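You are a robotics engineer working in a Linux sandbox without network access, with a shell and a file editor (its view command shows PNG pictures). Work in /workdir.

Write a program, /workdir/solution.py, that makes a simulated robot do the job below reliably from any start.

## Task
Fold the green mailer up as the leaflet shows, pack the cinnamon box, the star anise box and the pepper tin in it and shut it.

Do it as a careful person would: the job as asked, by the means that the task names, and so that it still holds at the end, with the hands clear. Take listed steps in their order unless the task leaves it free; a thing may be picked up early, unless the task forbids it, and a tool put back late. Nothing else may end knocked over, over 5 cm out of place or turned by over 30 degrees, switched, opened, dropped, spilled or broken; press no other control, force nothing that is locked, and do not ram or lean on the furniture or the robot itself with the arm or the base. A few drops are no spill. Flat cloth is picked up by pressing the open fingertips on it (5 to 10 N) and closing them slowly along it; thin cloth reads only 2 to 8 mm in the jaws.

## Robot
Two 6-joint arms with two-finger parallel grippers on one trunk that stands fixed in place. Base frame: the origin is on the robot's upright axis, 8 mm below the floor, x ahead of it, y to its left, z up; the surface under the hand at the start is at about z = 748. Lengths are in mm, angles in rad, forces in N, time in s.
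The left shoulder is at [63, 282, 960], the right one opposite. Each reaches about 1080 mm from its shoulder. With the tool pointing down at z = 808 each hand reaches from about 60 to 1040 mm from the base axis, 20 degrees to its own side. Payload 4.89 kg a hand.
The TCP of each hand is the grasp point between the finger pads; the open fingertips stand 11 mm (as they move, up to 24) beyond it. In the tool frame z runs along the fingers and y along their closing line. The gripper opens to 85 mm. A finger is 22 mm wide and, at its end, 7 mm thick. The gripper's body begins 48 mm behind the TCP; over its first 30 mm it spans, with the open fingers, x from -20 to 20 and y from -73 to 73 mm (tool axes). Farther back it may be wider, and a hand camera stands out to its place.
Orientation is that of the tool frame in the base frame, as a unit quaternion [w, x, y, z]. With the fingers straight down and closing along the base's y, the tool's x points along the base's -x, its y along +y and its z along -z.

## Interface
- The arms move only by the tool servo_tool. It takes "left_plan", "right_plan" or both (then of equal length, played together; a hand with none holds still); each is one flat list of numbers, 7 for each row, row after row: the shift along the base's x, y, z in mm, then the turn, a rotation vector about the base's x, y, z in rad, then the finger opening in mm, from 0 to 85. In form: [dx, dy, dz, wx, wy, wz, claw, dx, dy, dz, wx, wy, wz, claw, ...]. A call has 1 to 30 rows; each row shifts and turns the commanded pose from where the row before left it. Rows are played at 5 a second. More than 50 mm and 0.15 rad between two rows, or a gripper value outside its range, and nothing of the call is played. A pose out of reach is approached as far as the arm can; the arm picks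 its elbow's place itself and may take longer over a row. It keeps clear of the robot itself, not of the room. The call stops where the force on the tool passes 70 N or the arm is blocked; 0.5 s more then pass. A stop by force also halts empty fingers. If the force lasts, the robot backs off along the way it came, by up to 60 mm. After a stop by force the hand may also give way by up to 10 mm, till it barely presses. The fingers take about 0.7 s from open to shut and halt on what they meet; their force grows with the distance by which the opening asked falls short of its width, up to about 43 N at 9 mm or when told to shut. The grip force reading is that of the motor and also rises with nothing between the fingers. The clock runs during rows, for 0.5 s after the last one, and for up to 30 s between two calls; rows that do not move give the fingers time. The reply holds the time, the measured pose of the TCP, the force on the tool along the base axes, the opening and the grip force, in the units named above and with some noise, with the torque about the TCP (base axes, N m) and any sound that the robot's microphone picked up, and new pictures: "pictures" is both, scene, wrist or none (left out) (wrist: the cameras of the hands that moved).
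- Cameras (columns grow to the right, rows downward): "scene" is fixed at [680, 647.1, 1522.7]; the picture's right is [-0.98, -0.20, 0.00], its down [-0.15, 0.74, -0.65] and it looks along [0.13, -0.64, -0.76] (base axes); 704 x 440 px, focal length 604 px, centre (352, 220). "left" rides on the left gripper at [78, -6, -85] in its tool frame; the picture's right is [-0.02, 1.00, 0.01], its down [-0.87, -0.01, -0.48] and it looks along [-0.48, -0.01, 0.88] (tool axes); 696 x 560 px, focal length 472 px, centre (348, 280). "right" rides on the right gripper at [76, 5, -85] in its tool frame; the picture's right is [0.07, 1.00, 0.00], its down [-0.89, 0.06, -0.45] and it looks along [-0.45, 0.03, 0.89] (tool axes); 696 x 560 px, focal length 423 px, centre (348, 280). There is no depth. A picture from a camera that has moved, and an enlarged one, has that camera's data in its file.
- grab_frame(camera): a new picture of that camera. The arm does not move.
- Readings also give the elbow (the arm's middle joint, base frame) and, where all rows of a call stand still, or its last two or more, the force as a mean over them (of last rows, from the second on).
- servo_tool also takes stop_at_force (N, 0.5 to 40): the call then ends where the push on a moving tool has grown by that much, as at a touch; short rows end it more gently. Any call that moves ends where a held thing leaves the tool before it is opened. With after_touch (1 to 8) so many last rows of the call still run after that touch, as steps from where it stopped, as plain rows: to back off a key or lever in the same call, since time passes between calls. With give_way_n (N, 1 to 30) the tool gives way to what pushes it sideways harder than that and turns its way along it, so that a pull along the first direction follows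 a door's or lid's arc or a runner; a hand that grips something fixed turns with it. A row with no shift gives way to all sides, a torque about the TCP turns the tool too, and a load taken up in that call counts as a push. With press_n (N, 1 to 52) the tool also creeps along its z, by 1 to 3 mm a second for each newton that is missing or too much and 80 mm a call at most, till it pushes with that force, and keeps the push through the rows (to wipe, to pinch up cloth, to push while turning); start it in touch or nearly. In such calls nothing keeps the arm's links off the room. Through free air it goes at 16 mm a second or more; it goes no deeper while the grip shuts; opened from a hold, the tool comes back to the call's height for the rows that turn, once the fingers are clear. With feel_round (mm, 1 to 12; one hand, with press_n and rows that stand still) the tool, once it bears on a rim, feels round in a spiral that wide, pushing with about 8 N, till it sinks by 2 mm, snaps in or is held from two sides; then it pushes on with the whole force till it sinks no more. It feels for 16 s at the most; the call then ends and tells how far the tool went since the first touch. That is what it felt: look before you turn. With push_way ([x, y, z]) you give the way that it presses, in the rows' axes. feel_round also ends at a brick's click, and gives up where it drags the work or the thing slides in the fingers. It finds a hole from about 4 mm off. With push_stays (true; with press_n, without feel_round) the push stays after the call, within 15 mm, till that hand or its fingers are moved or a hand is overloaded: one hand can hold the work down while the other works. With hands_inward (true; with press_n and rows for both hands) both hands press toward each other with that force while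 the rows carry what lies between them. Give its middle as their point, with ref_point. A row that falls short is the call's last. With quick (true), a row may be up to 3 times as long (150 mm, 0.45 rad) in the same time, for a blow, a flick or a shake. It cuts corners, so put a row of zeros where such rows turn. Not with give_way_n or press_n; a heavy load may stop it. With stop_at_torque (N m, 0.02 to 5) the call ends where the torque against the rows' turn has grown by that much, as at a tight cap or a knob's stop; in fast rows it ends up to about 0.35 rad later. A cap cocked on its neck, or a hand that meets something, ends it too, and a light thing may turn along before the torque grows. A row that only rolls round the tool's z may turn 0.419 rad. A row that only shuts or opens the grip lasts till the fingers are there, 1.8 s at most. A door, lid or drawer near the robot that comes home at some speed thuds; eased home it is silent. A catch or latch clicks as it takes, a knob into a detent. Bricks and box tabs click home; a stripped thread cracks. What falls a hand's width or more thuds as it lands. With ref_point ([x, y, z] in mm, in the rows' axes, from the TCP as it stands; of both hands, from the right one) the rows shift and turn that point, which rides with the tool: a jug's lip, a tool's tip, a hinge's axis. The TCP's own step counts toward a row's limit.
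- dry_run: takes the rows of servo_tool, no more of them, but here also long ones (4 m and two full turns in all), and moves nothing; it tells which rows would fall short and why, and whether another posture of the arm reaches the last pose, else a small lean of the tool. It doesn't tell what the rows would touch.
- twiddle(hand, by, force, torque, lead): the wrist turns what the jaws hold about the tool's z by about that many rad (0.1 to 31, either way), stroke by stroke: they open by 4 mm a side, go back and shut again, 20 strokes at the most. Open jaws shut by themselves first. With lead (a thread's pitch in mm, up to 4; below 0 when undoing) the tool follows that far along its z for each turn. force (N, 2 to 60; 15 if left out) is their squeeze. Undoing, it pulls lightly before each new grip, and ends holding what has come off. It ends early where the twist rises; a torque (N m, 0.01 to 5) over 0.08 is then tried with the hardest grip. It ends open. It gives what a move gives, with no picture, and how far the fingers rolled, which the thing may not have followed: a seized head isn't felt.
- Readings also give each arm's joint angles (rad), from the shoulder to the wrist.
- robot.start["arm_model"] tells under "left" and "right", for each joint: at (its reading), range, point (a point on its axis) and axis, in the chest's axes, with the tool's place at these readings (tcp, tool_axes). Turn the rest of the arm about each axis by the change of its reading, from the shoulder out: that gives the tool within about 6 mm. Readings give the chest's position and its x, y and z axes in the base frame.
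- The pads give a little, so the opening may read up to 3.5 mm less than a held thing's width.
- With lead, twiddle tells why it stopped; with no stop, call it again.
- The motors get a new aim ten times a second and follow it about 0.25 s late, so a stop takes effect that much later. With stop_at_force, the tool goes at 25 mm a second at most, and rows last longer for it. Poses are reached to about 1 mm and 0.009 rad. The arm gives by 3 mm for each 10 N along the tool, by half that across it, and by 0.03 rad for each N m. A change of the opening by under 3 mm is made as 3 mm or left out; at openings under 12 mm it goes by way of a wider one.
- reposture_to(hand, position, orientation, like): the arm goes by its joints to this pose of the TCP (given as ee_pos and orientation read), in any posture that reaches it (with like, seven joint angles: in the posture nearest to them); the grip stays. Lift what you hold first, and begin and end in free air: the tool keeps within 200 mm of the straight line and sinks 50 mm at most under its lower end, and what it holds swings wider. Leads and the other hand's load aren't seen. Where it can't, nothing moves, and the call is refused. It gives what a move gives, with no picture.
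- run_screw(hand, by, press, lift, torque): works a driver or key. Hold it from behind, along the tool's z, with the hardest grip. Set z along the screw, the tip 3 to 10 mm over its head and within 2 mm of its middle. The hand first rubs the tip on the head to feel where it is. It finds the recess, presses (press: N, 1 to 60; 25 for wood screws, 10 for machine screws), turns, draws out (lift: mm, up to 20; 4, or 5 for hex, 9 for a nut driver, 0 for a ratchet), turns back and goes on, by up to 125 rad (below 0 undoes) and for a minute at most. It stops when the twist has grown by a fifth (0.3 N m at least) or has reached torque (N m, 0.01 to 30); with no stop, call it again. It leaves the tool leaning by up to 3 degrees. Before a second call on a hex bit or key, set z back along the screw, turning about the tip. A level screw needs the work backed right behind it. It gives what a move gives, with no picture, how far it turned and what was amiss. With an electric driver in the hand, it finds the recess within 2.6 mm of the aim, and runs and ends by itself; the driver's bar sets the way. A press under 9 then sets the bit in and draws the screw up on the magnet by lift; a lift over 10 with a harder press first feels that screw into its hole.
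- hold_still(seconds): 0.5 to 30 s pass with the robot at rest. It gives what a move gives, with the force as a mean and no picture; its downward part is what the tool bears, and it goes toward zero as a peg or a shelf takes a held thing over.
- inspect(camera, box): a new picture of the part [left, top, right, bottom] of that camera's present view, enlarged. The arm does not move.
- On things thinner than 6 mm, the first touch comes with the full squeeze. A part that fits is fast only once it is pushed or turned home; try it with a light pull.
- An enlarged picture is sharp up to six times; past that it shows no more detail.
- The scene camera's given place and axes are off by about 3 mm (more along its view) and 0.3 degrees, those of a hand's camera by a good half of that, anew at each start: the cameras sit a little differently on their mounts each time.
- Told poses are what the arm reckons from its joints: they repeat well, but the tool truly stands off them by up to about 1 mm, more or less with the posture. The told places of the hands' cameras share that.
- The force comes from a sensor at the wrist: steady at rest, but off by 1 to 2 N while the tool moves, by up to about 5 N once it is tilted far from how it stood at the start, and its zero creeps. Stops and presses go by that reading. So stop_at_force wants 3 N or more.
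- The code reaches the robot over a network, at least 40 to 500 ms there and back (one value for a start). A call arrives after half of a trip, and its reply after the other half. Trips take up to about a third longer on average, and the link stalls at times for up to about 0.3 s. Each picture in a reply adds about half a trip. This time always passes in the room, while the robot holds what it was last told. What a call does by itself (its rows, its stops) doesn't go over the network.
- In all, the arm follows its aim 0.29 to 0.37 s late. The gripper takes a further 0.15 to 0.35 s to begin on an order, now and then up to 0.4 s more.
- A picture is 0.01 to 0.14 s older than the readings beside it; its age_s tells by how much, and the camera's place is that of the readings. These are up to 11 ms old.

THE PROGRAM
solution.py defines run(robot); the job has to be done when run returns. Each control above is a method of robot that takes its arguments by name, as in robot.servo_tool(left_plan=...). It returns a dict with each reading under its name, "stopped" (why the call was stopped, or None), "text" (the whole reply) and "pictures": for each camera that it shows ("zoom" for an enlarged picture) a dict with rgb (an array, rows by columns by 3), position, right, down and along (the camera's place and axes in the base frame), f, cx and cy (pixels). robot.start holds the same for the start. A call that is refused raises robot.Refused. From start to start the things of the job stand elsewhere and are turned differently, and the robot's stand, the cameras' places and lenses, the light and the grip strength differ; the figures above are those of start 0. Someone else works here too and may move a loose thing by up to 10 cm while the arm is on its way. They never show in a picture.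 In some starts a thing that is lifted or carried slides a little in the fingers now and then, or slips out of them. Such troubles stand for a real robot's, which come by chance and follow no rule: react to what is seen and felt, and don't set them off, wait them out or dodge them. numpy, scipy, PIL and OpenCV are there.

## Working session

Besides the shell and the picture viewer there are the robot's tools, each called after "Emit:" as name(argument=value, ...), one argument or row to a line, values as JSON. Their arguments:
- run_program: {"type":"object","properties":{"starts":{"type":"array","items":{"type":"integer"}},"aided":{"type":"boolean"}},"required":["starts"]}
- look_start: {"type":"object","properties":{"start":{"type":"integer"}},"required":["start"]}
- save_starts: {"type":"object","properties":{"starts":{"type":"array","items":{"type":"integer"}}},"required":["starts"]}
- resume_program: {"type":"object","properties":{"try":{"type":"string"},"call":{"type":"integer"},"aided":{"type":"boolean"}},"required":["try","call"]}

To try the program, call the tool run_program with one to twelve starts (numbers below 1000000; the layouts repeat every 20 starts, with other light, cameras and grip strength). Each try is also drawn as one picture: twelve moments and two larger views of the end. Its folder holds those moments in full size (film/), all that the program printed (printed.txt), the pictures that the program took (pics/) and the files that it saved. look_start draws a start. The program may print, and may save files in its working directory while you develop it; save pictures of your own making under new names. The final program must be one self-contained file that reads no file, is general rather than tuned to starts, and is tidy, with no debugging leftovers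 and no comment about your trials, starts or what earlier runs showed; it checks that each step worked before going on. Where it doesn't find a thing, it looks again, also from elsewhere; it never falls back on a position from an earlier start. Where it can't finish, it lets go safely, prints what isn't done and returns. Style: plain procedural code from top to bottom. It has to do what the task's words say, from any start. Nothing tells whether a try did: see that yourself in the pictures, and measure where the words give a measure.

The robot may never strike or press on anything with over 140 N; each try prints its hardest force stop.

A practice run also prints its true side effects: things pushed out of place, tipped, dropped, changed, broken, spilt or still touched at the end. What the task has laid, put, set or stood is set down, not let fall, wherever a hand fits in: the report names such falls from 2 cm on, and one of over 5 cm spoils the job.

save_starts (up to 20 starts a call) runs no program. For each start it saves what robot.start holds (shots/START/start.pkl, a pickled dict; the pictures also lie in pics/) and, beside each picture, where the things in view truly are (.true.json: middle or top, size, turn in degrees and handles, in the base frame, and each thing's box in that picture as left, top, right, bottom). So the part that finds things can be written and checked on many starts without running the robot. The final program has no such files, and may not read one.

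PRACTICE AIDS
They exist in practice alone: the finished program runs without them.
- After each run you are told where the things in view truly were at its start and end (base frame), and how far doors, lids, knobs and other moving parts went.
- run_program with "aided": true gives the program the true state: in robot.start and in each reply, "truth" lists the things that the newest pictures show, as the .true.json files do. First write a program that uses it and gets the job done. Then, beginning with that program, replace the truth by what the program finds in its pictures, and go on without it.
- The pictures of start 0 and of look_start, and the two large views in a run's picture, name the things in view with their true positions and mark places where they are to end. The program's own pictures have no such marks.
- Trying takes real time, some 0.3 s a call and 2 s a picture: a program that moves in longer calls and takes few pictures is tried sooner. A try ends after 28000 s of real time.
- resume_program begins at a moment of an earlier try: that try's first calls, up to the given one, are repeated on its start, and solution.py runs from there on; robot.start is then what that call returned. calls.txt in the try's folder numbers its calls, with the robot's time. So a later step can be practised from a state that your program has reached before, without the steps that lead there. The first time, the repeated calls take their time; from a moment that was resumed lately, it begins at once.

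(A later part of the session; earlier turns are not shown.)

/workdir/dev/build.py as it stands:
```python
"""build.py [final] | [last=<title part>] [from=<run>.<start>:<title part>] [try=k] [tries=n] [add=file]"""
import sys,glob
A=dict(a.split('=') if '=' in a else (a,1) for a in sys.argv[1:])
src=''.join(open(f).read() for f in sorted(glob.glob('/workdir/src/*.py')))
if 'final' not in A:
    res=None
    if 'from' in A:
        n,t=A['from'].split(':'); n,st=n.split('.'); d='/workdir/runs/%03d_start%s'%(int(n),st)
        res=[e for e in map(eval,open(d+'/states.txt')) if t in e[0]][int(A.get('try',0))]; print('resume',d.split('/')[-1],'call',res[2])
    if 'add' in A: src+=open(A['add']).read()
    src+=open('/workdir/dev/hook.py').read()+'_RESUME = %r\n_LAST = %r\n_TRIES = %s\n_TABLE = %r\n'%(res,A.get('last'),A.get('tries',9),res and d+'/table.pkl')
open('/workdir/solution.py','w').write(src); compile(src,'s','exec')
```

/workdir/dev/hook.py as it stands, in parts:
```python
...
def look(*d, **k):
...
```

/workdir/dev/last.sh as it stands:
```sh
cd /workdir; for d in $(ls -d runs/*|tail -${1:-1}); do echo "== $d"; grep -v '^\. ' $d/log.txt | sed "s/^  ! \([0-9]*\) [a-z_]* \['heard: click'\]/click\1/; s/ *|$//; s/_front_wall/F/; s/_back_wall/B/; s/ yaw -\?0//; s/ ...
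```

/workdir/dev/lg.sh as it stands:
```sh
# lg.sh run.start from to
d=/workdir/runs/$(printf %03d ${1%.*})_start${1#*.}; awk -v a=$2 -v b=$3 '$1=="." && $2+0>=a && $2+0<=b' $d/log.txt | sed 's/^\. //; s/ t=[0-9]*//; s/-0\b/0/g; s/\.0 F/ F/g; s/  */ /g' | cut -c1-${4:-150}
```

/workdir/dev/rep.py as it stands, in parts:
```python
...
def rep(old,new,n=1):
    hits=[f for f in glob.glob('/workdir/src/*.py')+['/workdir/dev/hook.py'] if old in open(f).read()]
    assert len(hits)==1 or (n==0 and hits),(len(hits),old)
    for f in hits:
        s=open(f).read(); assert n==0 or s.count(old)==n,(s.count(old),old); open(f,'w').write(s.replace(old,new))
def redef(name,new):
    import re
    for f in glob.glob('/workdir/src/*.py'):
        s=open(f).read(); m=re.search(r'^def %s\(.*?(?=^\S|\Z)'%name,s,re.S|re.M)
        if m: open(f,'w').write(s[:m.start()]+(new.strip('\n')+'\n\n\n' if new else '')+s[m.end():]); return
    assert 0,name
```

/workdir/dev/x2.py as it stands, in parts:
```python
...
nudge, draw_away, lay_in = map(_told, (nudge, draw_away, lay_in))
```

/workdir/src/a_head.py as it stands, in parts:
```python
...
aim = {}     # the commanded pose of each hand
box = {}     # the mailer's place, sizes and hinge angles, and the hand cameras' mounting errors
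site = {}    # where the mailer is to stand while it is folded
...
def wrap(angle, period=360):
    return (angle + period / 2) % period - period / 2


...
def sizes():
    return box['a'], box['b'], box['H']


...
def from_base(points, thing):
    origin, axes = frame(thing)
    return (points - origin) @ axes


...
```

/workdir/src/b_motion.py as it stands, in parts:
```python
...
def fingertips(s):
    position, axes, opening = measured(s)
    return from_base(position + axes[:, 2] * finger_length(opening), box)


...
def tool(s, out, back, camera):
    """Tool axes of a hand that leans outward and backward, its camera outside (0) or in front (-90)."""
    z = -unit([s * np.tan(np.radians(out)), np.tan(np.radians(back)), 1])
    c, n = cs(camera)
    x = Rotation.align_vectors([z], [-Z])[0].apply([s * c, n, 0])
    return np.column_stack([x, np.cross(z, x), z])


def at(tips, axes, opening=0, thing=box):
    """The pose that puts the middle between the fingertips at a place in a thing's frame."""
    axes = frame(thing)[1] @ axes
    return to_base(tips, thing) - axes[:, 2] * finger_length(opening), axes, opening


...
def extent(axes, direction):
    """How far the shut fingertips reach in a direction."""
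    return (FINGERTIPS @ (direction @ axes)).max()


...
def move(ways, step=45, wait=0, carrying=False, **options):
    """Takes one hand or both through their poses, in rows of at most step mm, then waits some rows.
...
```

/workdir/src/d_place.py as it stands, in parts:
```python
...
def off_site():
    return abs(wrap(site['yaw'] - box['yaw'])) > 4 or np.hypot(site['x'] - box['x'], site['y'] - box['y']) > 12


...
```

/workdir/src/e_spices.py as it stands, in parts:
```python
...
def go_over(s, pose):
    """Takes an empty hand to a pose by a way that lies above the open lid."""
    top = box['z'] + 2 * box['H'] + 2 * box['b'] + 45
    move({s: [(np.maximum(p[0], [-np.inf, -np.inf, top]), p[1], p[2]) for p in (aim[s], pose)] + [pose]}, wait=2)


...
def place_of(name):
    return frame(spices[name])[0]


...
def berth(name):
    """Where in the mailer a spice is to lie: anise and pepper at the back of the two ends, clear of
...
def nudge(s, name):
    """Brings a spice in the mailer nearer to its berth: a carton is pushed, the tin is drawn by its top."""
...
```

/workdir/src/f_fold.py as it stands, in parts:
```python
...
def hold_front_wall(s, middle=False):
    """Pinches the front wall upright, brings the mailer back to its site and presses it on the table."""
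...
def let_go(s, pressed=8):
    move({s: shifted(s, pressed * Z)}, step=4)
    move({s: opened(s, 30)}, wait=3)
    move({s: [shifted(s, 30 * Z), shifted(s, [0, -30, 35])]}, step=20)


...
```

```bash
cd /workdir && cat src/f_fold.py src/g_run.py; cat dev/drop.sh; cat dev/hook.py
```

```text
# ---------------------------------------------------------------- folding

def prise_front_wall(attempt):
    a, b, H = sizes()
    holder, finger = tool(-1, 40, 0, 0), tool(1, 0, 0, -90)
    slide_to_site()
    move({-1: at([15, 10, 70], holder), 1: at([25, -b - H - 17, 70], finger)})
    press({-1: (20, 10, holder, 0)}, 50)
    prise(1, np.array([25, -b, 1.5]), -Y, H, finger, 34 + 3 * attempt, 60)


def at_front_wall(y, z, opening=0):
    return at([35, y - box['b'], z], tool(1, 15, 0, 0), opening)


def scoop_front_wall():
    """Gets a finger under the half raised front wall, stands the wall up and pinches it."""
    H = box['H']
    move({1: at_front_wall(15 - H, H + 30, 60)})
    move({1: [at_front_wall(y, z, 60) for y, z in ((20 - H, 12), (35 - H, 14), (0, H - 27))]}, step=10)
    move({1: at_front_wall(0, H - 27)}, wait=4)


def release_front_wall():
    """Follows the front wall as it springs back, so that it doesn't push the mailer away."""
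    H = box['H']
    move({1: [at_front_wall(-opening / 2, H - 27, opening) for opening in (12, 24, 36, 48, 60)]}, step=6, wait=1)
    move({1: at_front_wall(-30, H + 30, 60)}, step=20)


def crease_back_wall(attempt):
    """Holds the back wall down and swings the base up by the front wall, so that the lid comes off the table."""
    a, b, H = sizes()
    holder = tool(-1, 40, 5, 0)

    def swung(angles, drawn=0):
        return [at_front_wall(2 * b * (1 - c) - drawn, H - 27 + 2 * b * n) for c, n in map(cs, angles)]

    move({-1: at([-45, b + H - 18, 25], holder)})
    press({-1: (-45, b + H - 18, holder, 0)}, 40)
    scoop_front_wall()
    move({1: swung(range(10, 61, 10))}, step=10)
    call('hold_still', seconds=4 + 5 * attempt)
    move({1: swung([50, 40, 32])}, step=10)
    move({-1: shifted(-1, 30 * Z)}, step=10)
    move({-1: [at([-70, b + H - 18, 140], holder), at([-110, 0, 160], holder)]})
    move({1: swung([32, 20, 10], 30) + swung([0])}, step=12)
    release_front_wall()


def under_wing(s, angle, aside=0):
    """The pose in which a finger pushes the lid, and with it the back wall, by a wing."""
    a, b, H = sizes()
    return behind(np.array([s * (a + H - 43 + aside), b, 1.5]), Y, Z, angle, H + 62, tool(s, 50, 0, -90))


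def raise_lid(attempt):
    holder = tool(-1, 30, -5, -90)
    move({-1: at([-60, 0, 110], holder), 1: [at([box['a'] + 80, 0, 110], tool(1, 50, 0, -90)), under_wing(1, 15, 40)]})
    press({-1: (-55, 0, holder, 0)}, 35)
    move({1: [under_wing(1, angle) for angle in range(15, 91, 15)]}, step=12)
    call('hold_still', seconds=5)
    move({1: [under_wing(1, angle) for angle in (75, 60, 40)] + [under_wing(1, 40, 50)]}, step=20)


def make_room(attempt):
    """With the lid up, a mailer that lies too near the robot for the hands can go nearer to the leaflet."""
    if not attempt:
        site['x'] += outward()
    if off_site():
        holder = tool(-1, 40, 0, 0)
        move({-1: at([-box['a'] - 30, 0, 100], holder)})
        press({-1: (-box['a'] - 30, 0, holder, 0)}, 30)
        scoop_front_wall()
        rise([-1], 60)
        box.update(site)
        move({1: at_front_wall(0, box['H'] - 26)}, step=8)
        release_front_wall()


def hold_left_side():
    a, b, H = sizes()
    holder = tool(-1, 30, 0, 0)
    move({-1: at([-a - H - 25, 0, 100], holder, 66)})
    press({-1: (-a - H - 25, 0, holder, 66)}, 45)


def stand_back_wall(attempt):
    """Card springs back by almost half, so the wall is bent far over and held there."""
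    a, b, H = sizes()

    def over(angles):
        return [behind(np.array([30, b, 1.5]), Y, Z, angle, H - 10, tool(1, 25, 0, -90)) for angle in angles]

    hold_left_side()
    move({1: [at([a + 80, 0, 110], tool(1, 50, 0, -90)), under_wing(1, 32, 45), under_wing(1, 32)]})
    move({1: [under_wing(1, angle) for angle in range(40, 116, 15)] + over([125, 138, 148, 156])}, step=12, wait=2)
    call('hold_still', seconds=15 + 5 * attempt)
    move({1: over([145, 130, 115]) + [under_wing(1, 100), under_wing(1, 85), under_wing(1, 80, 50)]}, step=20)


def stand_front_wall(attempt):
    a, b, H = sizes()

    def before(angle, radius=H - 14):
        return behind(np.array([-35, -b, 1.5]), -Y, Z, angle, radius, tool(1, 20, -15, -90))

    hold_left_side()
    move({1: [before(50, H + 60), before(25, H + 20)]})
    move({1: [before(35, H - 4)] + [before(angle) for angle in range(45, 151, 15)]}, step=7, wait=2)
    call('hold_still', seconds=15 + 5 * attempt)
    move({1: [before(angle) for angle in range(150, 74, -15)] + [before(70, H + 30)]}, step=12)


def hold_front_wall(s, middle=False):
    """Pinches the front wall upright, brings the mailer back to its site and presses it on the table."""
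    a, b, H = sizes()
    axes, x, z = (tool(s, 20, 0, 0), 0, H - 25) if middle else (tool(s, 42, 0, 0), s * (a - 56), H - 15)
    move({s: [at([x, y - b, height], axes, 30 if middle else 50) for y, height in ((-30, H + 40), (-2, H + 20), (-2, z))]},
         step=30, wait=1)
    move({s: at([x, -b, z], axes)}, wait=4)
    if reading(s, 'gripper_width') < 1.5:
        raise RuntimeError('the front wall is not between the fingers')
    if off_site():
        box.update(site)
        move({s: at([x, -b, z + 1], axes)}, step=6)
    move({s: at([x, -b, z - (6 if middle else 9)], axes)}, step=2, wait=1)


def let_go(s, pressed=8):
    move({s: shifted(s, pressed * Z)}, step=4)
    move({s: opened(s, 30)}, wait=3)
    move({s: [shifted(s, 30 * Z), shifted(s, [0, -30, 35])]}, step=20)


def fold_ear(attempt, s, end):
    """Sweeps an ear of the back wall (end 1) or the front wall (end -1) round, flat against its wall."""
    a, b, H = sizes()

    def sweep(angle, radius=b - 20, height=0):
        if end > 0:
            axes = tool(s, np.interp(angle, [80, 140], [60, 15]), np.interp(angle, [30, 90], [0, -27]), -90)
            height += np.interp(angle, [50, 110, 160], [11, 24, 7])
        else:
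            axes = tool(s, 15, np.interp(angle, [100, 150], [0, 8]), -90)
            height += 15
        hinge = np.array([s * (a - 3.6), end * b, height + extent(axes, -Z)])
        return behind(hinge, s * X, -end * Y, angle, radius, axes)

    move({s: [sweep(10 * end, b + 45, 60), sweep(-15, b + 40, 10), sweep(-50, b + 25), sweep(-52)]})
    move({s: [sweep(angle) for angle in (*range(-30, 151, 20), 165, 179 + 5 * end)]}, step=8, wait=5 + 10 * attempt)
    move({s: [sweep(angle) for angle in (150, 125, 100, 75)] + [sweep(70, height=H + 10)]}, step=15)


def fold_ears(attempt, s):
    hold_front_wall(-s)
    for end, ear in ((1, 'back ear'), (-1, 'front ear')):
        if box[f'{SIDES[s]} {ear}'] < 80 or end < 0:
            fold_ear(attempt, s, end)
    let_go(-s)


def prise_side(attempt, s):
    a, b, H = sizes()
    finger = tool(s, 0, 0, 0)
    hold_front_wall(-s)
    move({s: at([s * (a + 2 * H + 22), -25, H + 10], finger)})
    prise(s, np.array([s * (a + H + 7.3), -25, 1.5]), s * X, H - 2.1, finger, 22 + 2 * attempt, 58)
    let_go(-s)


def raise_side(attempt, s):
    """Pinches the inner wall and swings the outer wall up by it."""
    a, b, H = sizes()

    def on_inner(wall, angle, radius, opening):
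        """The fingers round the inner wall, which points at an angle while the outer wall stands at another."""
        tips = s * a * X + 1.5 * Z + H * toward(s, wall) + 7.3 * toward(s, wall + 8) + radius * toward(s, angle)
        return at(np.maximum(tips, [-np.inf, 0, 19]), tool(s, min(90 - angle, 45), -10, -90), opening)

    angle = np.clip(box[f'{SIDES[s]} inner wall'], 20, 70)
    hold_front_wall(-s)
    move({s: [on_inner(0, 60, H + 70, 30), on_inner(0, angle, H + 25, 30)]})
    move({s: [on_inner(0, angle, H - 16, 30), on_inner(0, 45, H - 24, 30)]}, step=6)
    move({s: on_inner(0, 45, H - 24, 0)}, wait=4)
    move({s: [on_inner(wall, 45 + 0.75 * wall, H - 24, 0) for wall in range(10, 81, 10)]}, step=8, wait=10)
    move({s: [on_inner(wall, wall + 27, H - 24, 0) for wall in (70, 60, 50, 42)]}, step=12)
    move({s: opened(s, 30)}, wait=3)
    move({s: on_inner(42, 69, H + 25, 30)}, step=20)
    let_go(-s)


def roll_side(attempt, s):
    """Stands a side wall up, rolls its inner wall over the ears and squeezes it till its tab clicks home."""
    a, b, H = sizes()
    out, upright = s * X, tool(s, 0, -16, -90)

    def inner(wall, angle, radius, opening):
        """A finger behind the inner wall, which points at an angle while the outer wall stands at another."""
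        axes, way = upright, toward(s, angle + 90)
        inward = -axes[:, 1] * np.sign(axes[:, 1] @ out)
        tips = a * out + 1.5 * Z + H * toward(s, wall) + 7.3 * toward(s, min(0.4 * wall + 0.6 * angle, 180))
        tips += radius * toward(s, angle) - inward * opening / 2
        tips -= way * (1.5 + max(0, 6.5 * inward @ way, (12.5 * inward - 7 * axes[:, 2]) @ way))
        tips[2] = max(tips[2], 2 + extent(axes, -Z))
        return at(tips, axes, opening)

    def outer(angle, radius):
        return behind(a * out + 1.5 * Z, out, Z, angle, radius, tool(s, np.clip(90 - angle, 0, 40), -16, -90))

    def at_rim(x, z, opening=0):
        return at([s * (a + x), 0, H + z], upright, opening)

    hold_front_wall(-s)
    move({s: [at([s * (a + 80), 0, 110], tool(s, 50, 0, -90)), under_wing(s, 58, 45), under_wing(s, 58)]})
    move({s: [under_wing(s, angle) for angle in (70, 82, 92)]}, step=12, wait=3)
    move({s: [under_wing(s, 80), under_wing(s, 78, 45)]}, step=12)
    move({s: [outer(35, 2 * H + 30), outer(18, 2 * H), outer(22, H + 15)]}, step=25)
    move({s: [outer(angle, H) for angle in (30, 45, 60, 75)] + [outer(90, H + 8)]}, step=8, wait=1)
    move({s: [at_rim(2.5, 15), at_rim(-6.5, 9), at_rim(-8.5, 2.5), at_rim(-7.5, -6)]}, step=4, wait=5)
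    move({s: [at_rim(-7, 5), at_rim(10, 16), at_rim(48, 18), inner(40, 105, 24, 60)]}, step=12, wait=2)
    move({s: [inner(*place, 60) for place in ((48, 125, 24), (70, 152, 26), (90, 175, 30), (90, 200, 34))]},
         step=7, wait=1)
    move({s: [inner(90, angle, 34, 34 * cs(angle - 180)[0] + 10.3 + play)
              for angle, play in ((205, 10), (210, 3), (220, 1), (230, 1))]}, step=4)
    clicks = link['clicks']
    move({s: [inner(90, 240, 35, 28.5), at_rim(-11.5, -38, 26), at_rim(-10.5, 12 - H, 24)]}, step=5)
    for opening in (19, 14, 10.5, 5):
        if link['clicks'] == clicks:
            move({s: at_rim(1.5 - max(opening, 10.3) / 2, 12 - H, opening)}, wait=7)
    move({s: opened(s, 30)}, wait=4)
    rise([s], H + 25)
    move({s: at_rim(-4, 10)}, step=5, wait=2)
    move({s: at_rim(-4, -4)}, step=2, wait=3)
    rise([s], H + 25)
    let_go(-s)
    box.update({'front wall': 90, 'back wall': 90}, **on_side(s, wall_top=90, inner_wall=90, back_ear=90, front_ear=90))


def fold_wing(attempt, s):
    """Sweeps a wing round with one finger, then squeezes it against the lid."""
    a, b, H = sizes()
    axes = tool(s, 65, 0, 0)
    front_finger = FINGERTIPS[FINGERTIPS[:, 1] * axes[1, 1] < 0]

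    def sweep(angle, radius=H - 22):
        c, n = cs(angle)
        way = -c * Y - n * s * X
        tips = np.array([s * (a - 11), b + (H - 4) / 2, H + 54]) + radius * (c * s * X - n * Y)
        return at(tips - way * (1.5 + max((front_finger @ (way @ axes)).max(), 11 * abs(axes[:, 0] @ way))), axes, H - 4)

    def squeeze(x, y, opening):
        return at([s * (a - x), b - y, H + 54], axes, opening)

    hold_front_wall(-s, middle=True)
    move({s: [sweep(0, H + 23), sweep(-25, H + 23), sweep(-30)]})
    move({s: [sweep(angle) for angle in (-10, 15, 40, 65, 90, 110)] + [squeeze(36, 12, 36)]}, step=7)
    move({s: [squeeze(40, 5, 18), squeeze(40, 2, 0)]}, step=3, wait=2 + 5 * attempt)
    move({s: [squeeze(36, 12, 36), sweep(100), sweep(60), sweep(30, H + 23)]}, step=9)
    let_go(-s)


def flap_frame(opening, fold):
    """The tuck flap's hinge and axes (Z along it, Y outward) with the lid open and the flap folded so far."""
    a, b, H = sizes()
    c, n = cs(opening)
    return np.array([0, b - (2 * b - 3.5) * c, H + 1.5 + (2 * b - 3.5) * n]), rot(X, 90 - opening + fold)


def fold_flap(attempt):
    """Pinches the tuck flap and folds it while the lid leans back, which keeps the wrist off the table."""
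    a, b, H = sizes()
    pinch = tool(1, 45, 0, 0)

    def holding_flap(opening, fold, jaws=0, away=0):
        hinge, axes = flap_frame(opening, fold)
        return at(hinge + axes @ ([a - 52, 0, H - 34] - away * pinch[:, 2]), axes @ pinch, jaws)

    hold_front_wall(-1)
    move({1: [at([a + 90, 0, H + 2 * b + 60], pinch, 50), holding_flap(90, 0, 50, 70), holding_flap(90, 0, 50)]},
         step=25, wait=1)
    move({1: holding_flap(90, 0)}, wait=4)
    move({1: [holding_flap(90 + 0.4 * fold, fold) for fold in range(20, 101, 20)]}, step=8, wait=3)
    call('hold_still', seconds=8)
    move({1: [holding_flap(110, 65), holding_flap(85, 55)]}, step=10, wait=1)
    move({1: holding_flap(85, 55, 40)}, wait=3)
    move({1: holding_flap(85, 55, 40, 60)}, step=15)
    let_go(-1)


def shut_lid(attempt):
    """One hand backs the mailer; the other straddles lid and flap, tucks the flap in and presses the lid home."""
    a, b, H = sizes()
    upright, backing = tool(1, 0, 0, 0), tool(-1, 45, 22, -45)

    def on_flap(opening, fold, radius):
        hinge, axes = flap_frame(opening, fold)
        return hinge + axes @ [0, 1.5, radius]

    def leading(opening, fold, radius=30):
        return at(on_flap(opening, fold, radius) + 29 * Y, upright, 58)

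    def straddling(opening, fold, radius):
        front, rear = on_flap(opening, fold, radius), on_flap(opening, 0, -36)
        _, run, climb = rear - front
        return at((front + rear) / 2, tool(1, 0, -np.degrees(np.arctan2(climb, run)), 0), np.hypot(run, climb))

    y = b + 1.5 + extent(backing, -Y)
    move({1: [at([a + 40, 40, 2 * H + 2 * b + 25], upright, 58), leading(90, 10, 50), leading(92, 40)],
          -1: at([-a - 90, y + 25, H], backing)})
    move({1: [leading(92, 60, 28), leading(80, 75), leading(68, 82), leading(50, 85)]}, step=6)
    move({-1: [at([5, y + 25, H - 15], backing), at([5, y - 3.5, H - 15], backing)]}, step=20)
    tucked = np.degrees(np.arcsin((H - 25) / (2 * b - 3.5)))
    for opening, fold, below in ((44, 100, 26), (38, 118, 24), (31, 122, 24), (24, 115, 28), (tucked, tucked + 93, 32)):
        move({1: straddling(opening, fold, H - below)}, step=5, wait=2)
    for opening in (13, 6, 0, -4):
        move({1: at(on_flap(opening, 0, -36) - 21 * Y, upright, 42)}, step=4, wait=3)
    call('hold_still', seconds=3)
    move({1: shifted(1, 60 * Z), -1: shifted(-1, 25 * Y)}, step=8)
    move({1: shifted(1, [80, 0, 40]), -1: shifted(-1, [-60, 0, 100])})


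# ---------------------------------------------------------------- the job

def prepare(attempt):
    """Finds everything and clears the spices out of the way."""
    survey()
    look()
    for name in LOOKS:
        if not find_spice(name, table['pictures']) and not seek(name):
            raise RuntimeError(f'the {name} was not found')
    table['points'] = np.vstack([face for thing in (box, *spices.values()) for face in thing['faces'](thing)])
    choose_site()
    for name in sorted(LOOKS, key=lambda name: -abs(spices[name]['y'])):
        put_aside(name)


def steps():
    """Each step's title, the hinge angles that it is to leave, its action and that action's arguments."""
    return [
        ('find the mailer and the spices', {}, prepare),
        ('lift the front wall', {'front wall': 30}, prise_front_wall),
        ('crease the back wall', {'back wall': 28, 'front wall': 47}, crease_back_wall),
        ('raise the lid', {'back wall': 48}, raise_lid),
        ('make room for the hands', {}, make_room),
        ('stand the back wall up', {'back wall': 90, 'left back ear': -25, 'right back ear': -25}, stand_back_wall),
        ('stand the front wall up', {'front wall': 83, 'left front ear': -15, 'right front ear': -15}, stand_front_wall),
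        *[(f'fold the {SIDES[s]} ears in', {'back wall': 70, **on_side(s, back_ear=90, front_ear=84)}, fold_ears, s)
          for s in (1, -1)],
        *[step for s in (-1, 1) for step in (
            (f'lift the {SIDES[s]} side', on_side(s, inner_wall=25), prise_side, s),
            (f'raise the {SIDES[s]} side', on_side(s, outer_wall=44, inner_wall=24), raise_side, s),
            (f'roll and lock the {SIDES[s]} side', on_side(s, outer_wall=90), roll_side, s))],
        *[(f'pack the {name}', {}, pack, name) for name in (ANISE, TIN, CINNAMON)],
        ('fold the right wing', on_side(1, lid_wing=95), fold_wing, 1),
        ('fold the tuck flap', {'tuck flap': 52}, fold_flap),
        ('fold the left wing', on_side(-1, lid_wing=95), fold_wing, -1),
        ('shut the lid', {'lid': 90, 'tuck flap': 90}, shut_lid)]


def achieve(title, angles, action, *arguments):
    """Tries a step till the mailer looks as it should."""
    for attempt in range(3):
        try:
            action(attempt, *arguments)
            finished = True
        except (RuntimeError, link['robot'].Refused) as trouble:
            print(f'Trouble in trying to {title}: {trouble}')
            withdraw()
            finished = False
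        box.update(angles)
        look(*angles)
        if finished and all(box[hinge] > angle - 14 for hinge, angle in angles.items() if angle > 0):
            return
    raise RuntimeError(f'the tries to {title} failed')


def run(robot):
    link.update(robot=robot, reply=robot.start, clicks=0)
    aim.update({s: measured(s) for s in SIDES})
    remaining = steps()
    try:
        while remaining:
            achieve(*remaining[0])
            remaining.pop(0)
    except (RuntimeError, robot.Refused) as trouble:
        print(f'Stopped, since {trouble}. Not done:', ', '.join(step[0] for step in remaining))
        withdraw()
cd /workdir; python3 -c "open('/tmp/x2.py','w').write(open('dev/x2.py').read()%'{ANISE:[$2],TIN:[$3],CINNAMON:[$4]}')"; python3 dev/build.py "from=$1:pack the star" add=/tmp/x2.py "last=${5:-shut}" tries=1


# ======== development add-on
import pickle as _pk, sys as _sys, traceback as _tb
np.set_printoptions(precision=1, suppress=True, linewidth=200)
def _log(*a):
    with open('log.txt', 'a') as f: print(*a, file=f)
_T = {}; _seen = {}; _n = [0]; _ab = lambda n: ''.join(w[0] for w in n.split()); _f = lambda v: ' '.join('%.0f' % x for x in v)
def _note(r):
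    for t in r.get('truth', []):
        o = _T.get(t['name'])
        if o and 'now' not in t and 'inside' not in t['name'] and 'left_ee_pos' in r and t['name'] in LOOKS:
            s = min(SIDES.values(), key=lambda s: np.linalg.norm(np.subtract(r[s + '_ee_pos'], t['centre'])))
            d = np.subtract(t['centre'], r[s + '_ee_pos']) @ Rotation.from_quat(np.roll(r[s + '_orientation'], -1)).as_matrix()
            if np.linalg.norm(np.subtract(t['centre'], o['centre'])) > 4:
                _log('  MOVED' if np.linalg.norm(d) > 110 else '. held', _n[0], t['name'][:4], _f(o['centre']), '>', _f(t['centre']), 'rel', _f(d), 'tilt', t['tilt'])
    _T.update({t['name'].replace('green mailer ', ''): t for t in r.get('truth', [])})
_call = call
def call(control, **k):
    r = _call(control, **k); _note(r); _n[0] += 1
    fr = _sys._getframe(1)
    while fr.f_code.co_name in ('move', 'rise', 'carry'): fr = fr.f_back
    now = {_ab(n): t['now'] for n, t in sorted(_T.items()) if 'now' in t}
    ch = {a: v for a, v in now.items() if abs(v - _seen.get(a, 0)) > 1.5}; _seen.update(ch); m = _T.get('green mailer')
    o = '. %d %s:%d t=%.0f ' % (_n[0], fr.f_code.co_name, fr.f_lineno - fr.f_code.co_firstlineno, r['time'])
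    o += ' '.join('%s[%s] w%.1f F[%s]' % (SIDES[s][0].upper(), _f(fingertips(s)), measured(s)[2], _f(force(s))) for s in SIDES if f'{SIDES[s]}_plan' in k or np.linalg.norm(force(s)) > 8)
    o += ' ' + ' '.join('%s=%.0f' % kv for kv in ch.items())
    if m: o += ' box %s %.0f%s' % (_f(from_base(np.array(m['centre']), box)[:2]), wrap(m['yaw'] - box['yaw']), ' tilt %d' % m['tilt'] if m['tilt'] else '')
    _log(o)
    odd = [l[:170] for l in r['text'].split('\n') if not re.match('time|left_|right_|chest|left joints|right joints|stop|hardest', l)]
    if odd: _log('  !', _n[0], fr.f_code.co_name, odd)
    if r['stopped']: _log('. !' if 'stop_at_force' in k or 'left the tool' in r['stopped'] and fr.f_code.co_name not in ('pick', 'lay_in', 'put_aside') else '  !', _n[0], fr.f_code.co_name, r['stopped'][:110])
    return r
def snapshots(sides):
    out = []
    for s in sides:
        r = link['robot'].grab_frame(camera=SIDES[s]); _note(r); _n[0] += 1; out += pictures_of(r)
        _pk.dump(dict(box=_plain(box), spices={n: _plain(v) for n, v in spices.items()}, T=_T, pose=measured(s), by=_sys._getframe(1).f_code.co_name), open('snap%03d.pkl' % _n[0], 'wb'))
    return out
_plain = lambda d: {k: v if isinstance(v, str) else float(v) for k, v in d.items() if k != 'faces'}
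def _errs():
    m = _T.get('green mailer')
    if not m: return 'at %s ' % _f([box['x'], box['y'], box['yaw']])
    e = [*from_base(np.array(m['centre']), box)[:2], wrap(m['yaw'] - box['yaw'])]
    return ' err %s ' % _f(e) * int(np.abs(e).max() > 1.5) + ' '.join('%s %.0f/%.0f' % (_ab(n), box[n], _T[n]['now']) for n in HINGES if n in _T and abs(box[n] - _T[n]['now']) > 12)
_cur = {}
def _wrap(title, step):
    def inner(attempt, *a):
        if attempt >= _TRIES: raise SystemExit
        open('states.txt', 'a').write(repr((title, attempt, _n[0], _plain(box), {n: _plain(v) for n, v in spices.items()}, _plain(site))) + '\n')
        _cur.update(n=_n[0], before=dict(_seen), name=step.__name__, a=a, attempt=attempt)
        try: step(attempt, *a)
        except Exception as e:
            _log('  EXC', repr(e)[:110], *['%s:%d' % (f.name, f.lineno) for f in _tb.extract_tb(e.__traceback__)][1:]); raise
    return inner
_look = look
def look(*d, **k):
    try: _look(*d, **k)
    finally:
        if _sys._getframe(1).f_code.co_name == 'achieve':
            a = _cur['a']; m = _T.get('green mailer')
            ch = ' '.join('%s=%.0f' % (k, v) for k, v in _seen.items() if abs(v - _cur['before'].get(k, 0)) > 4) if _T else ' '.join('%s~%.0f' % (_ab(k), box[k]) for k in d)
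            o = '%s%s%s @%d ' % (_cur['name'], ''.join(' %s' % str(x)[:4] for x in a), ' AGAIN' * _cur['attempt'], _cur['n']) + ch + ' |' + _errs()
            if _cur['name'] == 'prepare':
                _pk.dump(dict(points=table.get('points'), pictures=[{k: p[k] for k in ('rgb', 'hidden', 'camera', 'position', 'axes', 'f', 'cx', 'cy')} for p in table.get('pictures', [])[:2]]), open('table.pkl', 'wb'))
                o += ' site %s abH %s' % (_f([site.get('x', 0), site.get('y', 0)]), np.array(sizes()))
                Hs = [np.linalg.norm(np.subtract(_T[n]['pivot'], m['centre'])) for n in ('left wall top', 'right wall top') if n in _T]
                if m: o += ' off %s' % np.array([*np.array(sizes()) - [*np.array(m['size'][:2]) / 2, np.mean(Hs) - m['size'][0] / 2], box['z'] - m['foot_top_z'][0]])
            if _cur['name'] == 'pack' and a[0] in _T:
                t = _T[a[0]]; o += ' lies %s yaw %.0f tilt %d aim %s' % (_f(np.subtract(t['centre'], m['centre']) @ rot(Z, m['yaw'])), wrap(t['yaw'] - m['yaw'] - 90, 180) * (a[0] != TIN), t['tilt'], _f(berth(a[0])[:2]))
            _log(o)
_run = run; _steps = steps
def steps():
    S = _steps()
    if _RESUME: del S[:[e[0] for e in S].index(_RESUME[0])]
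    if _LAST: del S[[_LAST in e[0] for e in S].index(True) + 1:]
    return [(t, g, _wrap(t, f), *a) for t, g, f, *a in S]
def run(robot):
    _note(robot.start)
    if _RESUME:
        title, _, _n[0], b, sp, st = _RESUME; box.update(b, faces=mailer_faces); site.update(st)
        import os
        if os.path.exists(_TABLE): table.update(_pk.load(open(_TABLE, 'rb')))
        spices.update({n: dict(v, faces=tin_faces if n == TIN else carton_faces) for n, v in sp.items()})
    try: _run(robot)
    except SystemExit: pass
    except Exception: _log('  CRASH', _tb.format_exc()[-600:])
    _log('end t=%.0f' % link['reply']['time'])
```

```bash
cd /workdir && cat dev/rep.py dev/x2.py && cat > /tmp/e.py <<'EOF'
import sys; sys.path.insert(0,'dev')
from rep import rep, redef
redef('draw_away', '''def draw_away(s, distance):
    """Draws the mailer away from one side, where a spice lies too near to it for the hand."""
    look()
    hold_front_wall(-s, goal={**site, 'y': box['y'] + s * distance})
    let_go(-s)
    look()
''')
rep("def hold_front_wall(s, middle=False):", "def hold_front_wall(s, middle=False, goal=site):")
rep("""    if off_site():
        box.update(site)
        move({s: at([x, -b, z + 1], axes)}, step=6)""", """    if away_from(goal):
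        box.update(goal)
        move({s: at([x, -b, z + 1], axes)}, step=6)""")
rep("""def off_site():
    return abs(wrap(site['yaw'] - box['yaw'])) > 4 or np.hypot(site['x'] - box['x'], site['y'] - box['y']) > 12""",
"""def away_from(goal):
    return abs(wrap(goal['yaw'] - box['yaw'])) > 4 or np.hypot(goal['x'] - box['x'], goal['y'] - box['y']) > 12""")
rep("if not off_site():", "if not away_from(site):")
rep("    if off_site():\n        holder", "    if away_from(site):\n        holder")
rep("draw_away(s, box['a'] + 80 - abs(place[0]))", "draw_away(s, box['a'] + 83 - abs(place[0]))")
EOF
python3 /tmp/e.py; grep -n off_site src/*.py; sh dev/drop.sh 50.114 "8,-120" "8,-15" "-40"
```

```text
import glob
def rep(old,new,n=1):
    hits=[f for f in glob.glob('/workdir/src/*.py')+['/workdir/dev/hook.py'] if old in open(f).read()]
    assert len(hits)==1 or (n==0 and hits),(len(hits),old)
    for f in hits:
        s=open(f).read(); assert n==0 or s.count(old)==n,(s.count(old),old); open(f,'w').write(s.replace(old,new))
def redef(name,new):
    import re
    for f in glob.glob('/workdir/src/*.py'):
        s=open(f).read(); m=re.search(r'^def %s\(.*?(?=^\S|\Z)'%name,s,re.S|re.M)
        if m: open(f,'w').write(s[:m.start()]+(new.strip('\n')+'\n\n\n' if new else '')+s[m.end():]); return
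    assert 0,name

_DROPS = %s
_carry = carry
def carry(s, name, way, step=30):
    if isinstance(way, list) and len(way) == 5 and _DROPS.get(name):
        x = s * (box['a'] + _DROPS[name].pop(0)); P = [from_base(p[0] + p[1][:, 2] * 22, box)[0] for p in way[2:4]]; t = (x - P[0]) / (P[1] - P[0])
        R = Rotation.from_rotvec(t * Rotation.from_matrix(way[3][1] @ way[2][1].T).as_rotvec()).as_matrix() @ way[2][1]
        if _carry(s, name, way[:3] + [(way[2][0] + t * (way[3][0] - way[2][0]), R, way[2][2])]):
            w = aim[s][2]; move({s: opened(s, w + 12)}, wait=5); move({s: opened(s, w)}, wait=3); T = _T[name]
            _log('  DROP', name, 'at', _f(fingertips(s)), 'lies', _f(from_base(np.array(T['centre']), box)), 'yaw', _f([wrap(T['yaw'] - box['yaw'] - 90, 180)]), 'tilt', T['tilt'])
            spices[name]['x'], spices[name]['y'], _ = measured(s)[0]
        return False
    return _carry(s, name, way, step)
def _told(f):
    def g(s, *a):
        _log('  ' + f.__name__, _n[0], s, *([a[0][:4], _f(from_base(place_of(a[0]), box)[:2]), _f([spices[a[0]][k] for k in ('length', 'width', 'height')]), 'true', _f(from_base(np.array(_T[a[0]]['centre']), box)), _T[a[0]]['tilt']] if a[0] in spices else a)); return f(s, *a)
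    return g
nudge, draw_away, lay_in = map(_told, (nudge, draw_away, lay_in))
resume 050_start114 call 322
```

Emit:
resume_program(
  try="050_start114",
  call=322,
  aided=true,
)

```text
start 114: the program ran to its end; ended at 1199 s after 213 calls; force stops 0; side effects: cinnamon box was dropped, not set down; star anise box was dropped, not set down; pepper tin was dropped, not set down; cinnamon box was let fall 7 cm into its place; star anise box was let fall 10 cm into its place; pepper tin was let fall 9 cm into its place; picture: runs/053_start114/film.png
truly, at the start (base frame, mm): green mailer middle [662.0, 26.0, 732.0], turned -88.0 degrees; cinnamon box middle [748.0, -293.0, 740.0], turned 147.0 degrees; green mailer inside top [667.0, 26.0, 733.0], turned -88.0 degrees; star anise box middle [857.0, 236.0, 739.0], turned -5.0 degrees; pepper tin middle [625.0, 286.0, 739.0], turned 14.0 degrees; green mailer right inner wall middle [668.0, -168.0, 732.0], turned to -0.0 degrees (shut 90.0, open 0.0); green mailer right wall top middle [667.0, -134.0, 732.0], turned to -0.0 degrees (shut 90.0, open 0.0); green mailer left inner wall middle [656.0, 220.0, 732.0], turned to -0.0 degrees (shut 90.0, open 0.0); green mailer right front ear middle [582.0, -92.0, 732.0], turned to -0.0 degrees (shut 90.0, open 0.0); green mailer right outer wall middle [666.0, -100.0, 732.0], turned to -0.0 degrees (shut 90.0, open 0.0); green mailer left wall top middle [657.0, 187.0, 732.0], turned to -0.0 degrees (shut 90.0, open 0.0); green mailer left outer wall middle [658.0, 153.0, 732.0], turned to -0.0 degrees (shut 90.0, open 0.0); green mailer left front ear middle [575.0, 139.0, 732.0], turned to -0.0 degrees (shut 90.0, open 0.0); green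 mailer right back ear middle [749.0, -87.0, 732.0], turned to 0.0 degrees (shut 90.0, open 0.0); green mailer left back ear middle [742.0, 144.0, 732.0], turned to 0.0 degrees (shut 90.0, open 0.0); green mailer front wall middle [578.0, 24.0, 732.0], turned to 0.0 degrees (shut 90.0, open 0.0)
truly, at the end (base frame, mm): green mailer middle [654.0, 20.0, 732.0], turned -90.0 degrees; cinnamon box middle [633.0, -35.0, 765.0], turned 180.0 degrees; green mailer right wall top middle [654.0, -72.0, 793.0], turned to 91.5 degrees (shut 90.0, open 0.0); green mailer left wall top middle [655.0, 112.0, 793.0], turned to 91.4 degrees (shut 90.0, open 0.0); green mailer right lid wing middle [653.0, -63.0, 776.0], turned to 92.7 degrees (shut 90.0, open 0.0); green mailer left lid wing middle [655.0, 103.0, 776.0], turned to 92.3 degrees (shut 90.0, open 0.0); green mailer right outer wall middle [654.0, -76.0, 763.0], turned to 89.6 degrees (shut 90.0, open 0.0); green mailer left outer wall middle [655.0, 116.0, 763.0], turned to 89.6 degrees (shut 90.0, open 0.0); green mailer right inner wall middle [654.0, -69.0, 763.0], turned to 87.8 degrees (shut 90.0, open 0.0); green mailer left inner wall middle [655.0, 108.0, 763.0], turned to 87.9 degrees (shut 90.0, open 0.0); green mailer tuck flap middle [604.0, 20.0, 777.0], turned to 94.3 degrees (shut 90.0, open 0.0); green mailer lid middle [657.0, 20.0, 799.0], turned to 84.6 degrees (shut 90.0, open 0.0); green mailer front wall middle [600.0, 20.0, 762.0], turned to 89.6 degrees (shut 90.0, open 0.0); green mailer back wall middle [709.0, 20.0, 763.0], turned to 89.5 degrees (shut 90.0, open 0.0)
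truly, parts that move: green mailer right inner wall turns from 90 (shut) to 0 (open) degrees: -0 at the start, -0 to 87.8 on the way, 87.8 at the end; green mailer right wall top turns from 90 (shut) to 0 (open) degrees: -0 at the start, -0 to 94.4 on the way, 91.5 at the end; green mailer left inner wall turns from 90 (shut) to 0 (open) degrees: -0 at the start, -0 to 87.9 on the way, 87.9 at the end; green mailer right front ear turns from 90 (shut) to 0 (open) degrees: -0 at the start, -0 to -0 on the way, -0 at the end; green mailer right outer wall turns from 90 (shut) to 0 (open) degrees: -0 at the start, -0 to 89.6 on the way, 89.6 at the end; green mailer left wall top turns from 90 (shut) to 0 (open) degrees: -0 at the start, -0 to 93.4 on the way, 91.4 at the end; green mailer left outer wall turns from 90 (shut) to 0 (open) degrees: -0 at the start, -0 to 89.6 on the way, 89.6 at the end; green mailer left front ear turns from 90 (shut) to 0 (open) degrees: -0 at the start, -0 to 89.5 on the way, 89.5 at the end
```

```bash
cd /workdir && sh dev/last.sh 1; cat runs/053_start114/printed.txt
```

```text
== runs/053_start114
  lay_in 325 -1 star -298 170 51 40 18 true -298 170 10 0
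  DROP star anise box at -104 -7 102 lies -104 -8 103 tilt 10
  draw_away 340 -1 46.31233361057113
  lay_in 358 -1 star -180 -6 51 40 18 true -151 -5 103 10
  DROP star anise box at 25 1 110 lies 25 1 111 tilt 158
  nudge 373 1 star 27 2 50 41 18 true 25 1 111 158
  nudge 378 1 star 43 0 50 41 18 true 42 -1 13 180
  nudge 383 1 star 43 0 50 41 18 true 42 -1 13 180;pack star @322 bw=90 fw=90 lfe=90 liw=86 low=90 lwt=93 riw=85 row=90 rwt=94 | lies 42 -1 10 yaw -1 tilt 180 aim 45 22
  lay_in 395 -1 pepp -400 34 46 43 18 true -400 34 10 0
  ! 401 lay_in stopped in row 10 (left hand): the held thing left the tool; the commanded pose is now the measured one
  lay_in 408 -1 pepp -233 -8 46 43 18 true -400 34 10 0
  MOVED 414 pepp 697 370 739 > 662 33 742 rel 28 -44 104 tilt 180
  DROP pepper tin at -82 -1 108 lies -63 3 13 yaw 32 tilt 180
  nudge 423 -1 pepp -62 3 46 42 18 true -63 3 13 180;pack pepp @392  | lies -48 27 10 tilt 180 aim -47 24
  lay_in 435 1 cinn 269 162 70 29 18 true 269 162 11 0
  DROP cinnamon box at 56 -30 100 lies 56 -18 31
  nudge 450 1 cinn 57 -5 67 31 18 true 56 -18 31 0
  nudge 455 1 cinn 56 -8 71 31 18 true 56 -18 31 0
  nudge 460 1 cinn 56 -8 70 31 18 true 56 -18 31 0;pack cinn @432  | lies 55 -18 28 yaw -1 aim 1 4;fold_wing 1 @469 rlw=93;fold_flap @484 tf=52;fold_wing -1 @501 llw=92;shut_lid @515 l=85 tf=94;end t=1198;
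```

View /workdir/runs/053_start114/film.png

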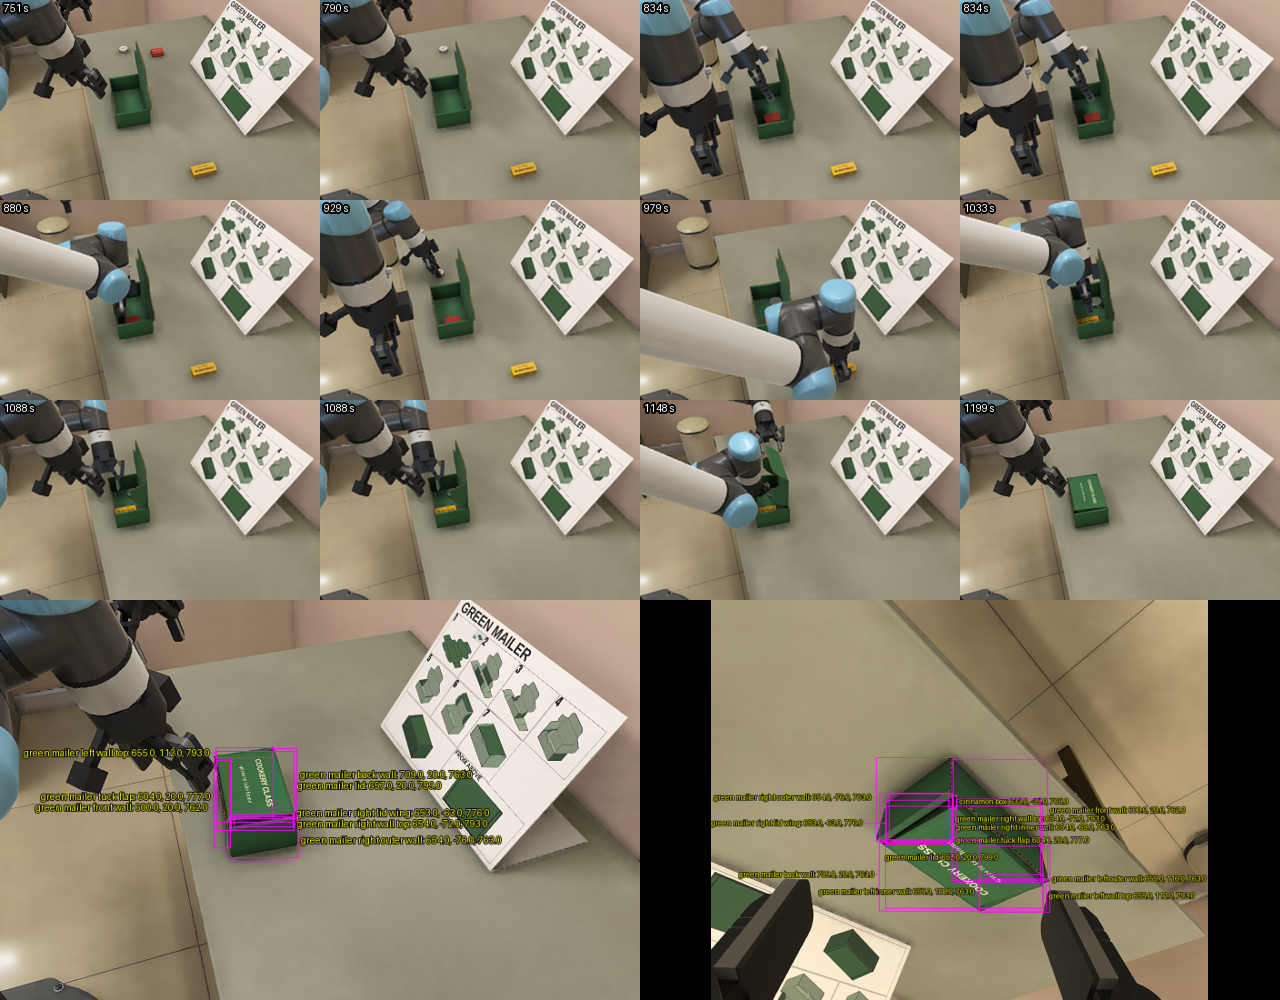

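```bash
cd /workdir && sh dev/lg.sh 53.114 370 392; sh dev/lg.sh 53.114 446 468; sh dev/lg.sh 53.114 515 535; grep -h -o "shut_lid @[0-9]* .*" runs/04[4-9]*/log.txt runs/05[0-1]*/log.txt | cut -c1-60 | head -30
```

```text
371 go_over:3 L[-318 -149 267] w85 F[0 0 0] box 0 -1 1
372 go_over:3 R[18 -50 225] w85 F[0 0 0] box 0 -1 1
374 go_over:3 R[-10 2 87] w0 F[0 1 1] box 0 -1 1
375 nudge:15 R[-10 2 7] w0 F[0 1 1] box 0 -1 1
376 nudge:17 R[10 3 8] w0 F[0 1 1] box 0 -1 1
377 go_over:3 R[28 -43 223] w85 F[0 0 1] box 0 -1 1
379 go_over:3 R[43 -37 86] w0 F[0 1 1] box 0 -1 1
380 nudge:15 R[42 -37 22] w0 F[0 1 2] box 0 -1 1
381 nudge:17 R[42 -15 24] w0 F[0 1 1] box 0 -1 1
382 go_over:3 R[43 -45 224] w85 F[0 1 1] box 0 -1 1
384 go_over:3 R[43 -38 88] w0 F[1 0 1] box 0 -1 1
385 nudge:15 R[43 -38 22] w0 F[0 1 2] box 0 -1 1
386 nudge:17 R[43 -16 24] w0 F[1 0 1] box 0 -1 1
387 go_over:3 R[42 -45 225] w85 F[0 0 0] box 0 -1 1
389 look:2 R[42 -45 225] w85 F[0 0 0] L[-318 -148 267] w85 F[0 0 0] box 0 -1 1
390 look:6 R[163 -114 245] w85 F[-1 1 0] L[-161 -116 244] w85 F[0 -1 1] box 0 -1 1
448 go_over:3 L[-319 -149 266] w85 F[0 0 0] box 0 -1 1
449 go_over:3 R[57 -69 226] w84.9 F[0 0 1] box 0 -1 1
451 go_over:3 R[72 -6 90] w0 F[1 2 1] box 0 -1 1
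452 nudge:15 R[72 -6 42] w0 F[1 1 3] box 0 -1 1
453 nudge:17 R[29 -6 44] w0 F[0 1 1] box 0 -1 1
454 go_over:3 R[57 -49 225] w85 F[0 0 0] box 0 -1 1
456 go_over:3 R[71 -9 90] w0 F[1 1 1] box 0 -1 1
457 nudge:15 R[72 -9 42] w0 F[1 1 3] box 0 -1 1
458 nudge:17 R[28 -9 44] w0 F[0 1 1] box 0 -1 1
459 go_over:3 R[56 -52 226] w85 F[0 0 1] box 0 -1 1
461 go_over:3 R[72 -8 89] w0 F[0 1 2] box 0 -1 1
462 nudge:15 R[72 -8 42] w0 F[1 1 3] box 0 -1 1
463 nudge:17 R[28 -8 43] w0 F[0 1 1] box 0 -1 1
464 go_over:3 R[56 -50 226] w85 F[0 0 1] box 0 -1 1
466 look:2 R[56 -51 226] w85 F[0 0 1] L[-318 -149 266] w85 F[0 0 0] box 0 -1 1
467 look:6 R[163 -113 245] w85 F[-1 1 0] L[-160 -116 246] w85 F[0 -1 1] box 0 -1 1
516 shut_lid:18 R[-2 69 191] w58.3 F[0 0 1] L[-185 92 61] w0 F[0 -2 2] box 0 0 0
517 shut_lid:20 R[-1 -10 127] w58.3 F[-2 -1 4] l=44 tf=78 box 0 1 0
518 shut_lid:21 L[6 64 47] w0 F[-1 2 4] box 0 0 0
519 shut_lid:24 R[-2 -20 110] w48.4 F[0 -4 5] l=52 tf=96 box -1 -1 0
520 shut_lid:24 R[-2 -19 99] w40.9 F[-1 -3 4] l=54 tf=118 box -1 0 0
521 shut_lid:24 R[-2 -21 90] w38.4 F[0 -2 4] l=58 tf=122 box 0 -1 0
522 shut_lid:24 R[-1 -25 83] w39.1 F[-1 0 5] l=64 tf=118 box 0 -1 0
523 shut_lid:24 R[-1 -28 79] w39.1 F[-1 -2 5] l=67 tf=115 box 0 -1 0
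524 shut_lid:26 R[-1 -34 79] w41.9 F[0 0 3] l=76 tf=101 box 0 -3 0
525 shut_lid:26 R[-2 -35 72] w41.9 F[0 0 5] l=83 tf=96 box 0 -3 0
526 shut_lid:26 R[-1 -34 71] w42.8 F[1 0 16] box 0 -3 0
527 shut_lid:26 R[-2 -33 70] w44 F[3 0 24] l=85 tf=94 box 0 -3 0
528 shut_lid:27 R[-2 -33 69] w44 F[2 0 24] bw=90 box 0 -3 0
529 shut_lid:28 R[-2 -36 78] w41.9 F[0 0 1] L[7 72 47] w0 F[0 -2 2] box 0 -5 0
530 shut_lid:28 R[-1 -35 120] w41.9 F[-1 0 0] L[5 90 47] w0 F[0 -2 2] box 0 -5 0
531 shut_lid:29 R[80 -36 159] w41.9 F[-1 0 0] L[-55 89 146] w0 F[0 -2 2] box 0 -5 0
532 look:2 R[80 -35 159] w41.9 F[-1 0 0] L[-55 89 146] w0 F[0 -2 2] box 0 -5 0
533 look:6 R[163 -115 245] w85 F[-1 0 1] L[-162 -115 245] w84.9 F[0 -1 2] box 0 -5 0
shut_lid @409 l=91 tf=89 |
shut_lid @421 l=91 tf=88 |
shut_lid @460 l=91 tf=89 |
shut_lid @430 l=92 tf=88 |
shut_lid @442 l=91 tf=89 |
shut_lid @432 l=90 tf=89 |
shut_lid @427 l=92 tf=88 | err -1 -2 -0 
shut_lid @410 l=91 tf=89 |
shut_lid @442 l=91 tf=89 | err 2 -1 0 
shut_lid @435 l=92 tf=88 |
shut_lid @437 l=91 tf=89 |
shut_lid @426 l=92 tf=88 |
shut_lid @429 l=91 tf=88 |
shut_lid @423 l=52 |
shut_lid @426 l=91 tf=88 |
shut_lid @435 l=91 tf=89 |
shut_lid @471 l=90 tf=89 |
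```

```bash
cd /workdir && cat > /tmp/e.py <<'EOF'
import sys; sys.path.insert(0,'dev')
from rep import rep, redef
redef('nudge', '''def nudge(s, name):
    """Draws a spice that lies in the mailer to its berth, with a fingertip on its top."""
    a, b, H = sizes()

    def finger(place, z):
        x, y = np.clip(place[:2], [24 - a, 16 - b], [a - 24, b - 16])
        axes = tool(1, -x / 4, -(y + 30) / 3.5, -90)
        return at([x, y, z + extent(axes, -Z)], axes)

    start = from_base(place_of(name), box)
    go_over(s, finger(start, H + 25))
    move({s: finger(start, 10)}, step=4, stop_at_force=3)
    z = fingertips(s)[2] - extent(aim[s][1], -Z) - 2
    move({s: [finger(start, z), finger(berth(name), z)]}, step=3, stop_at_force=12)
''')
EOF
python3 /tmp/e.py; sh dev/drop.sh 50.114 "-120" "-60" "-40"
```

```text
resume 050_start114 call 322
```

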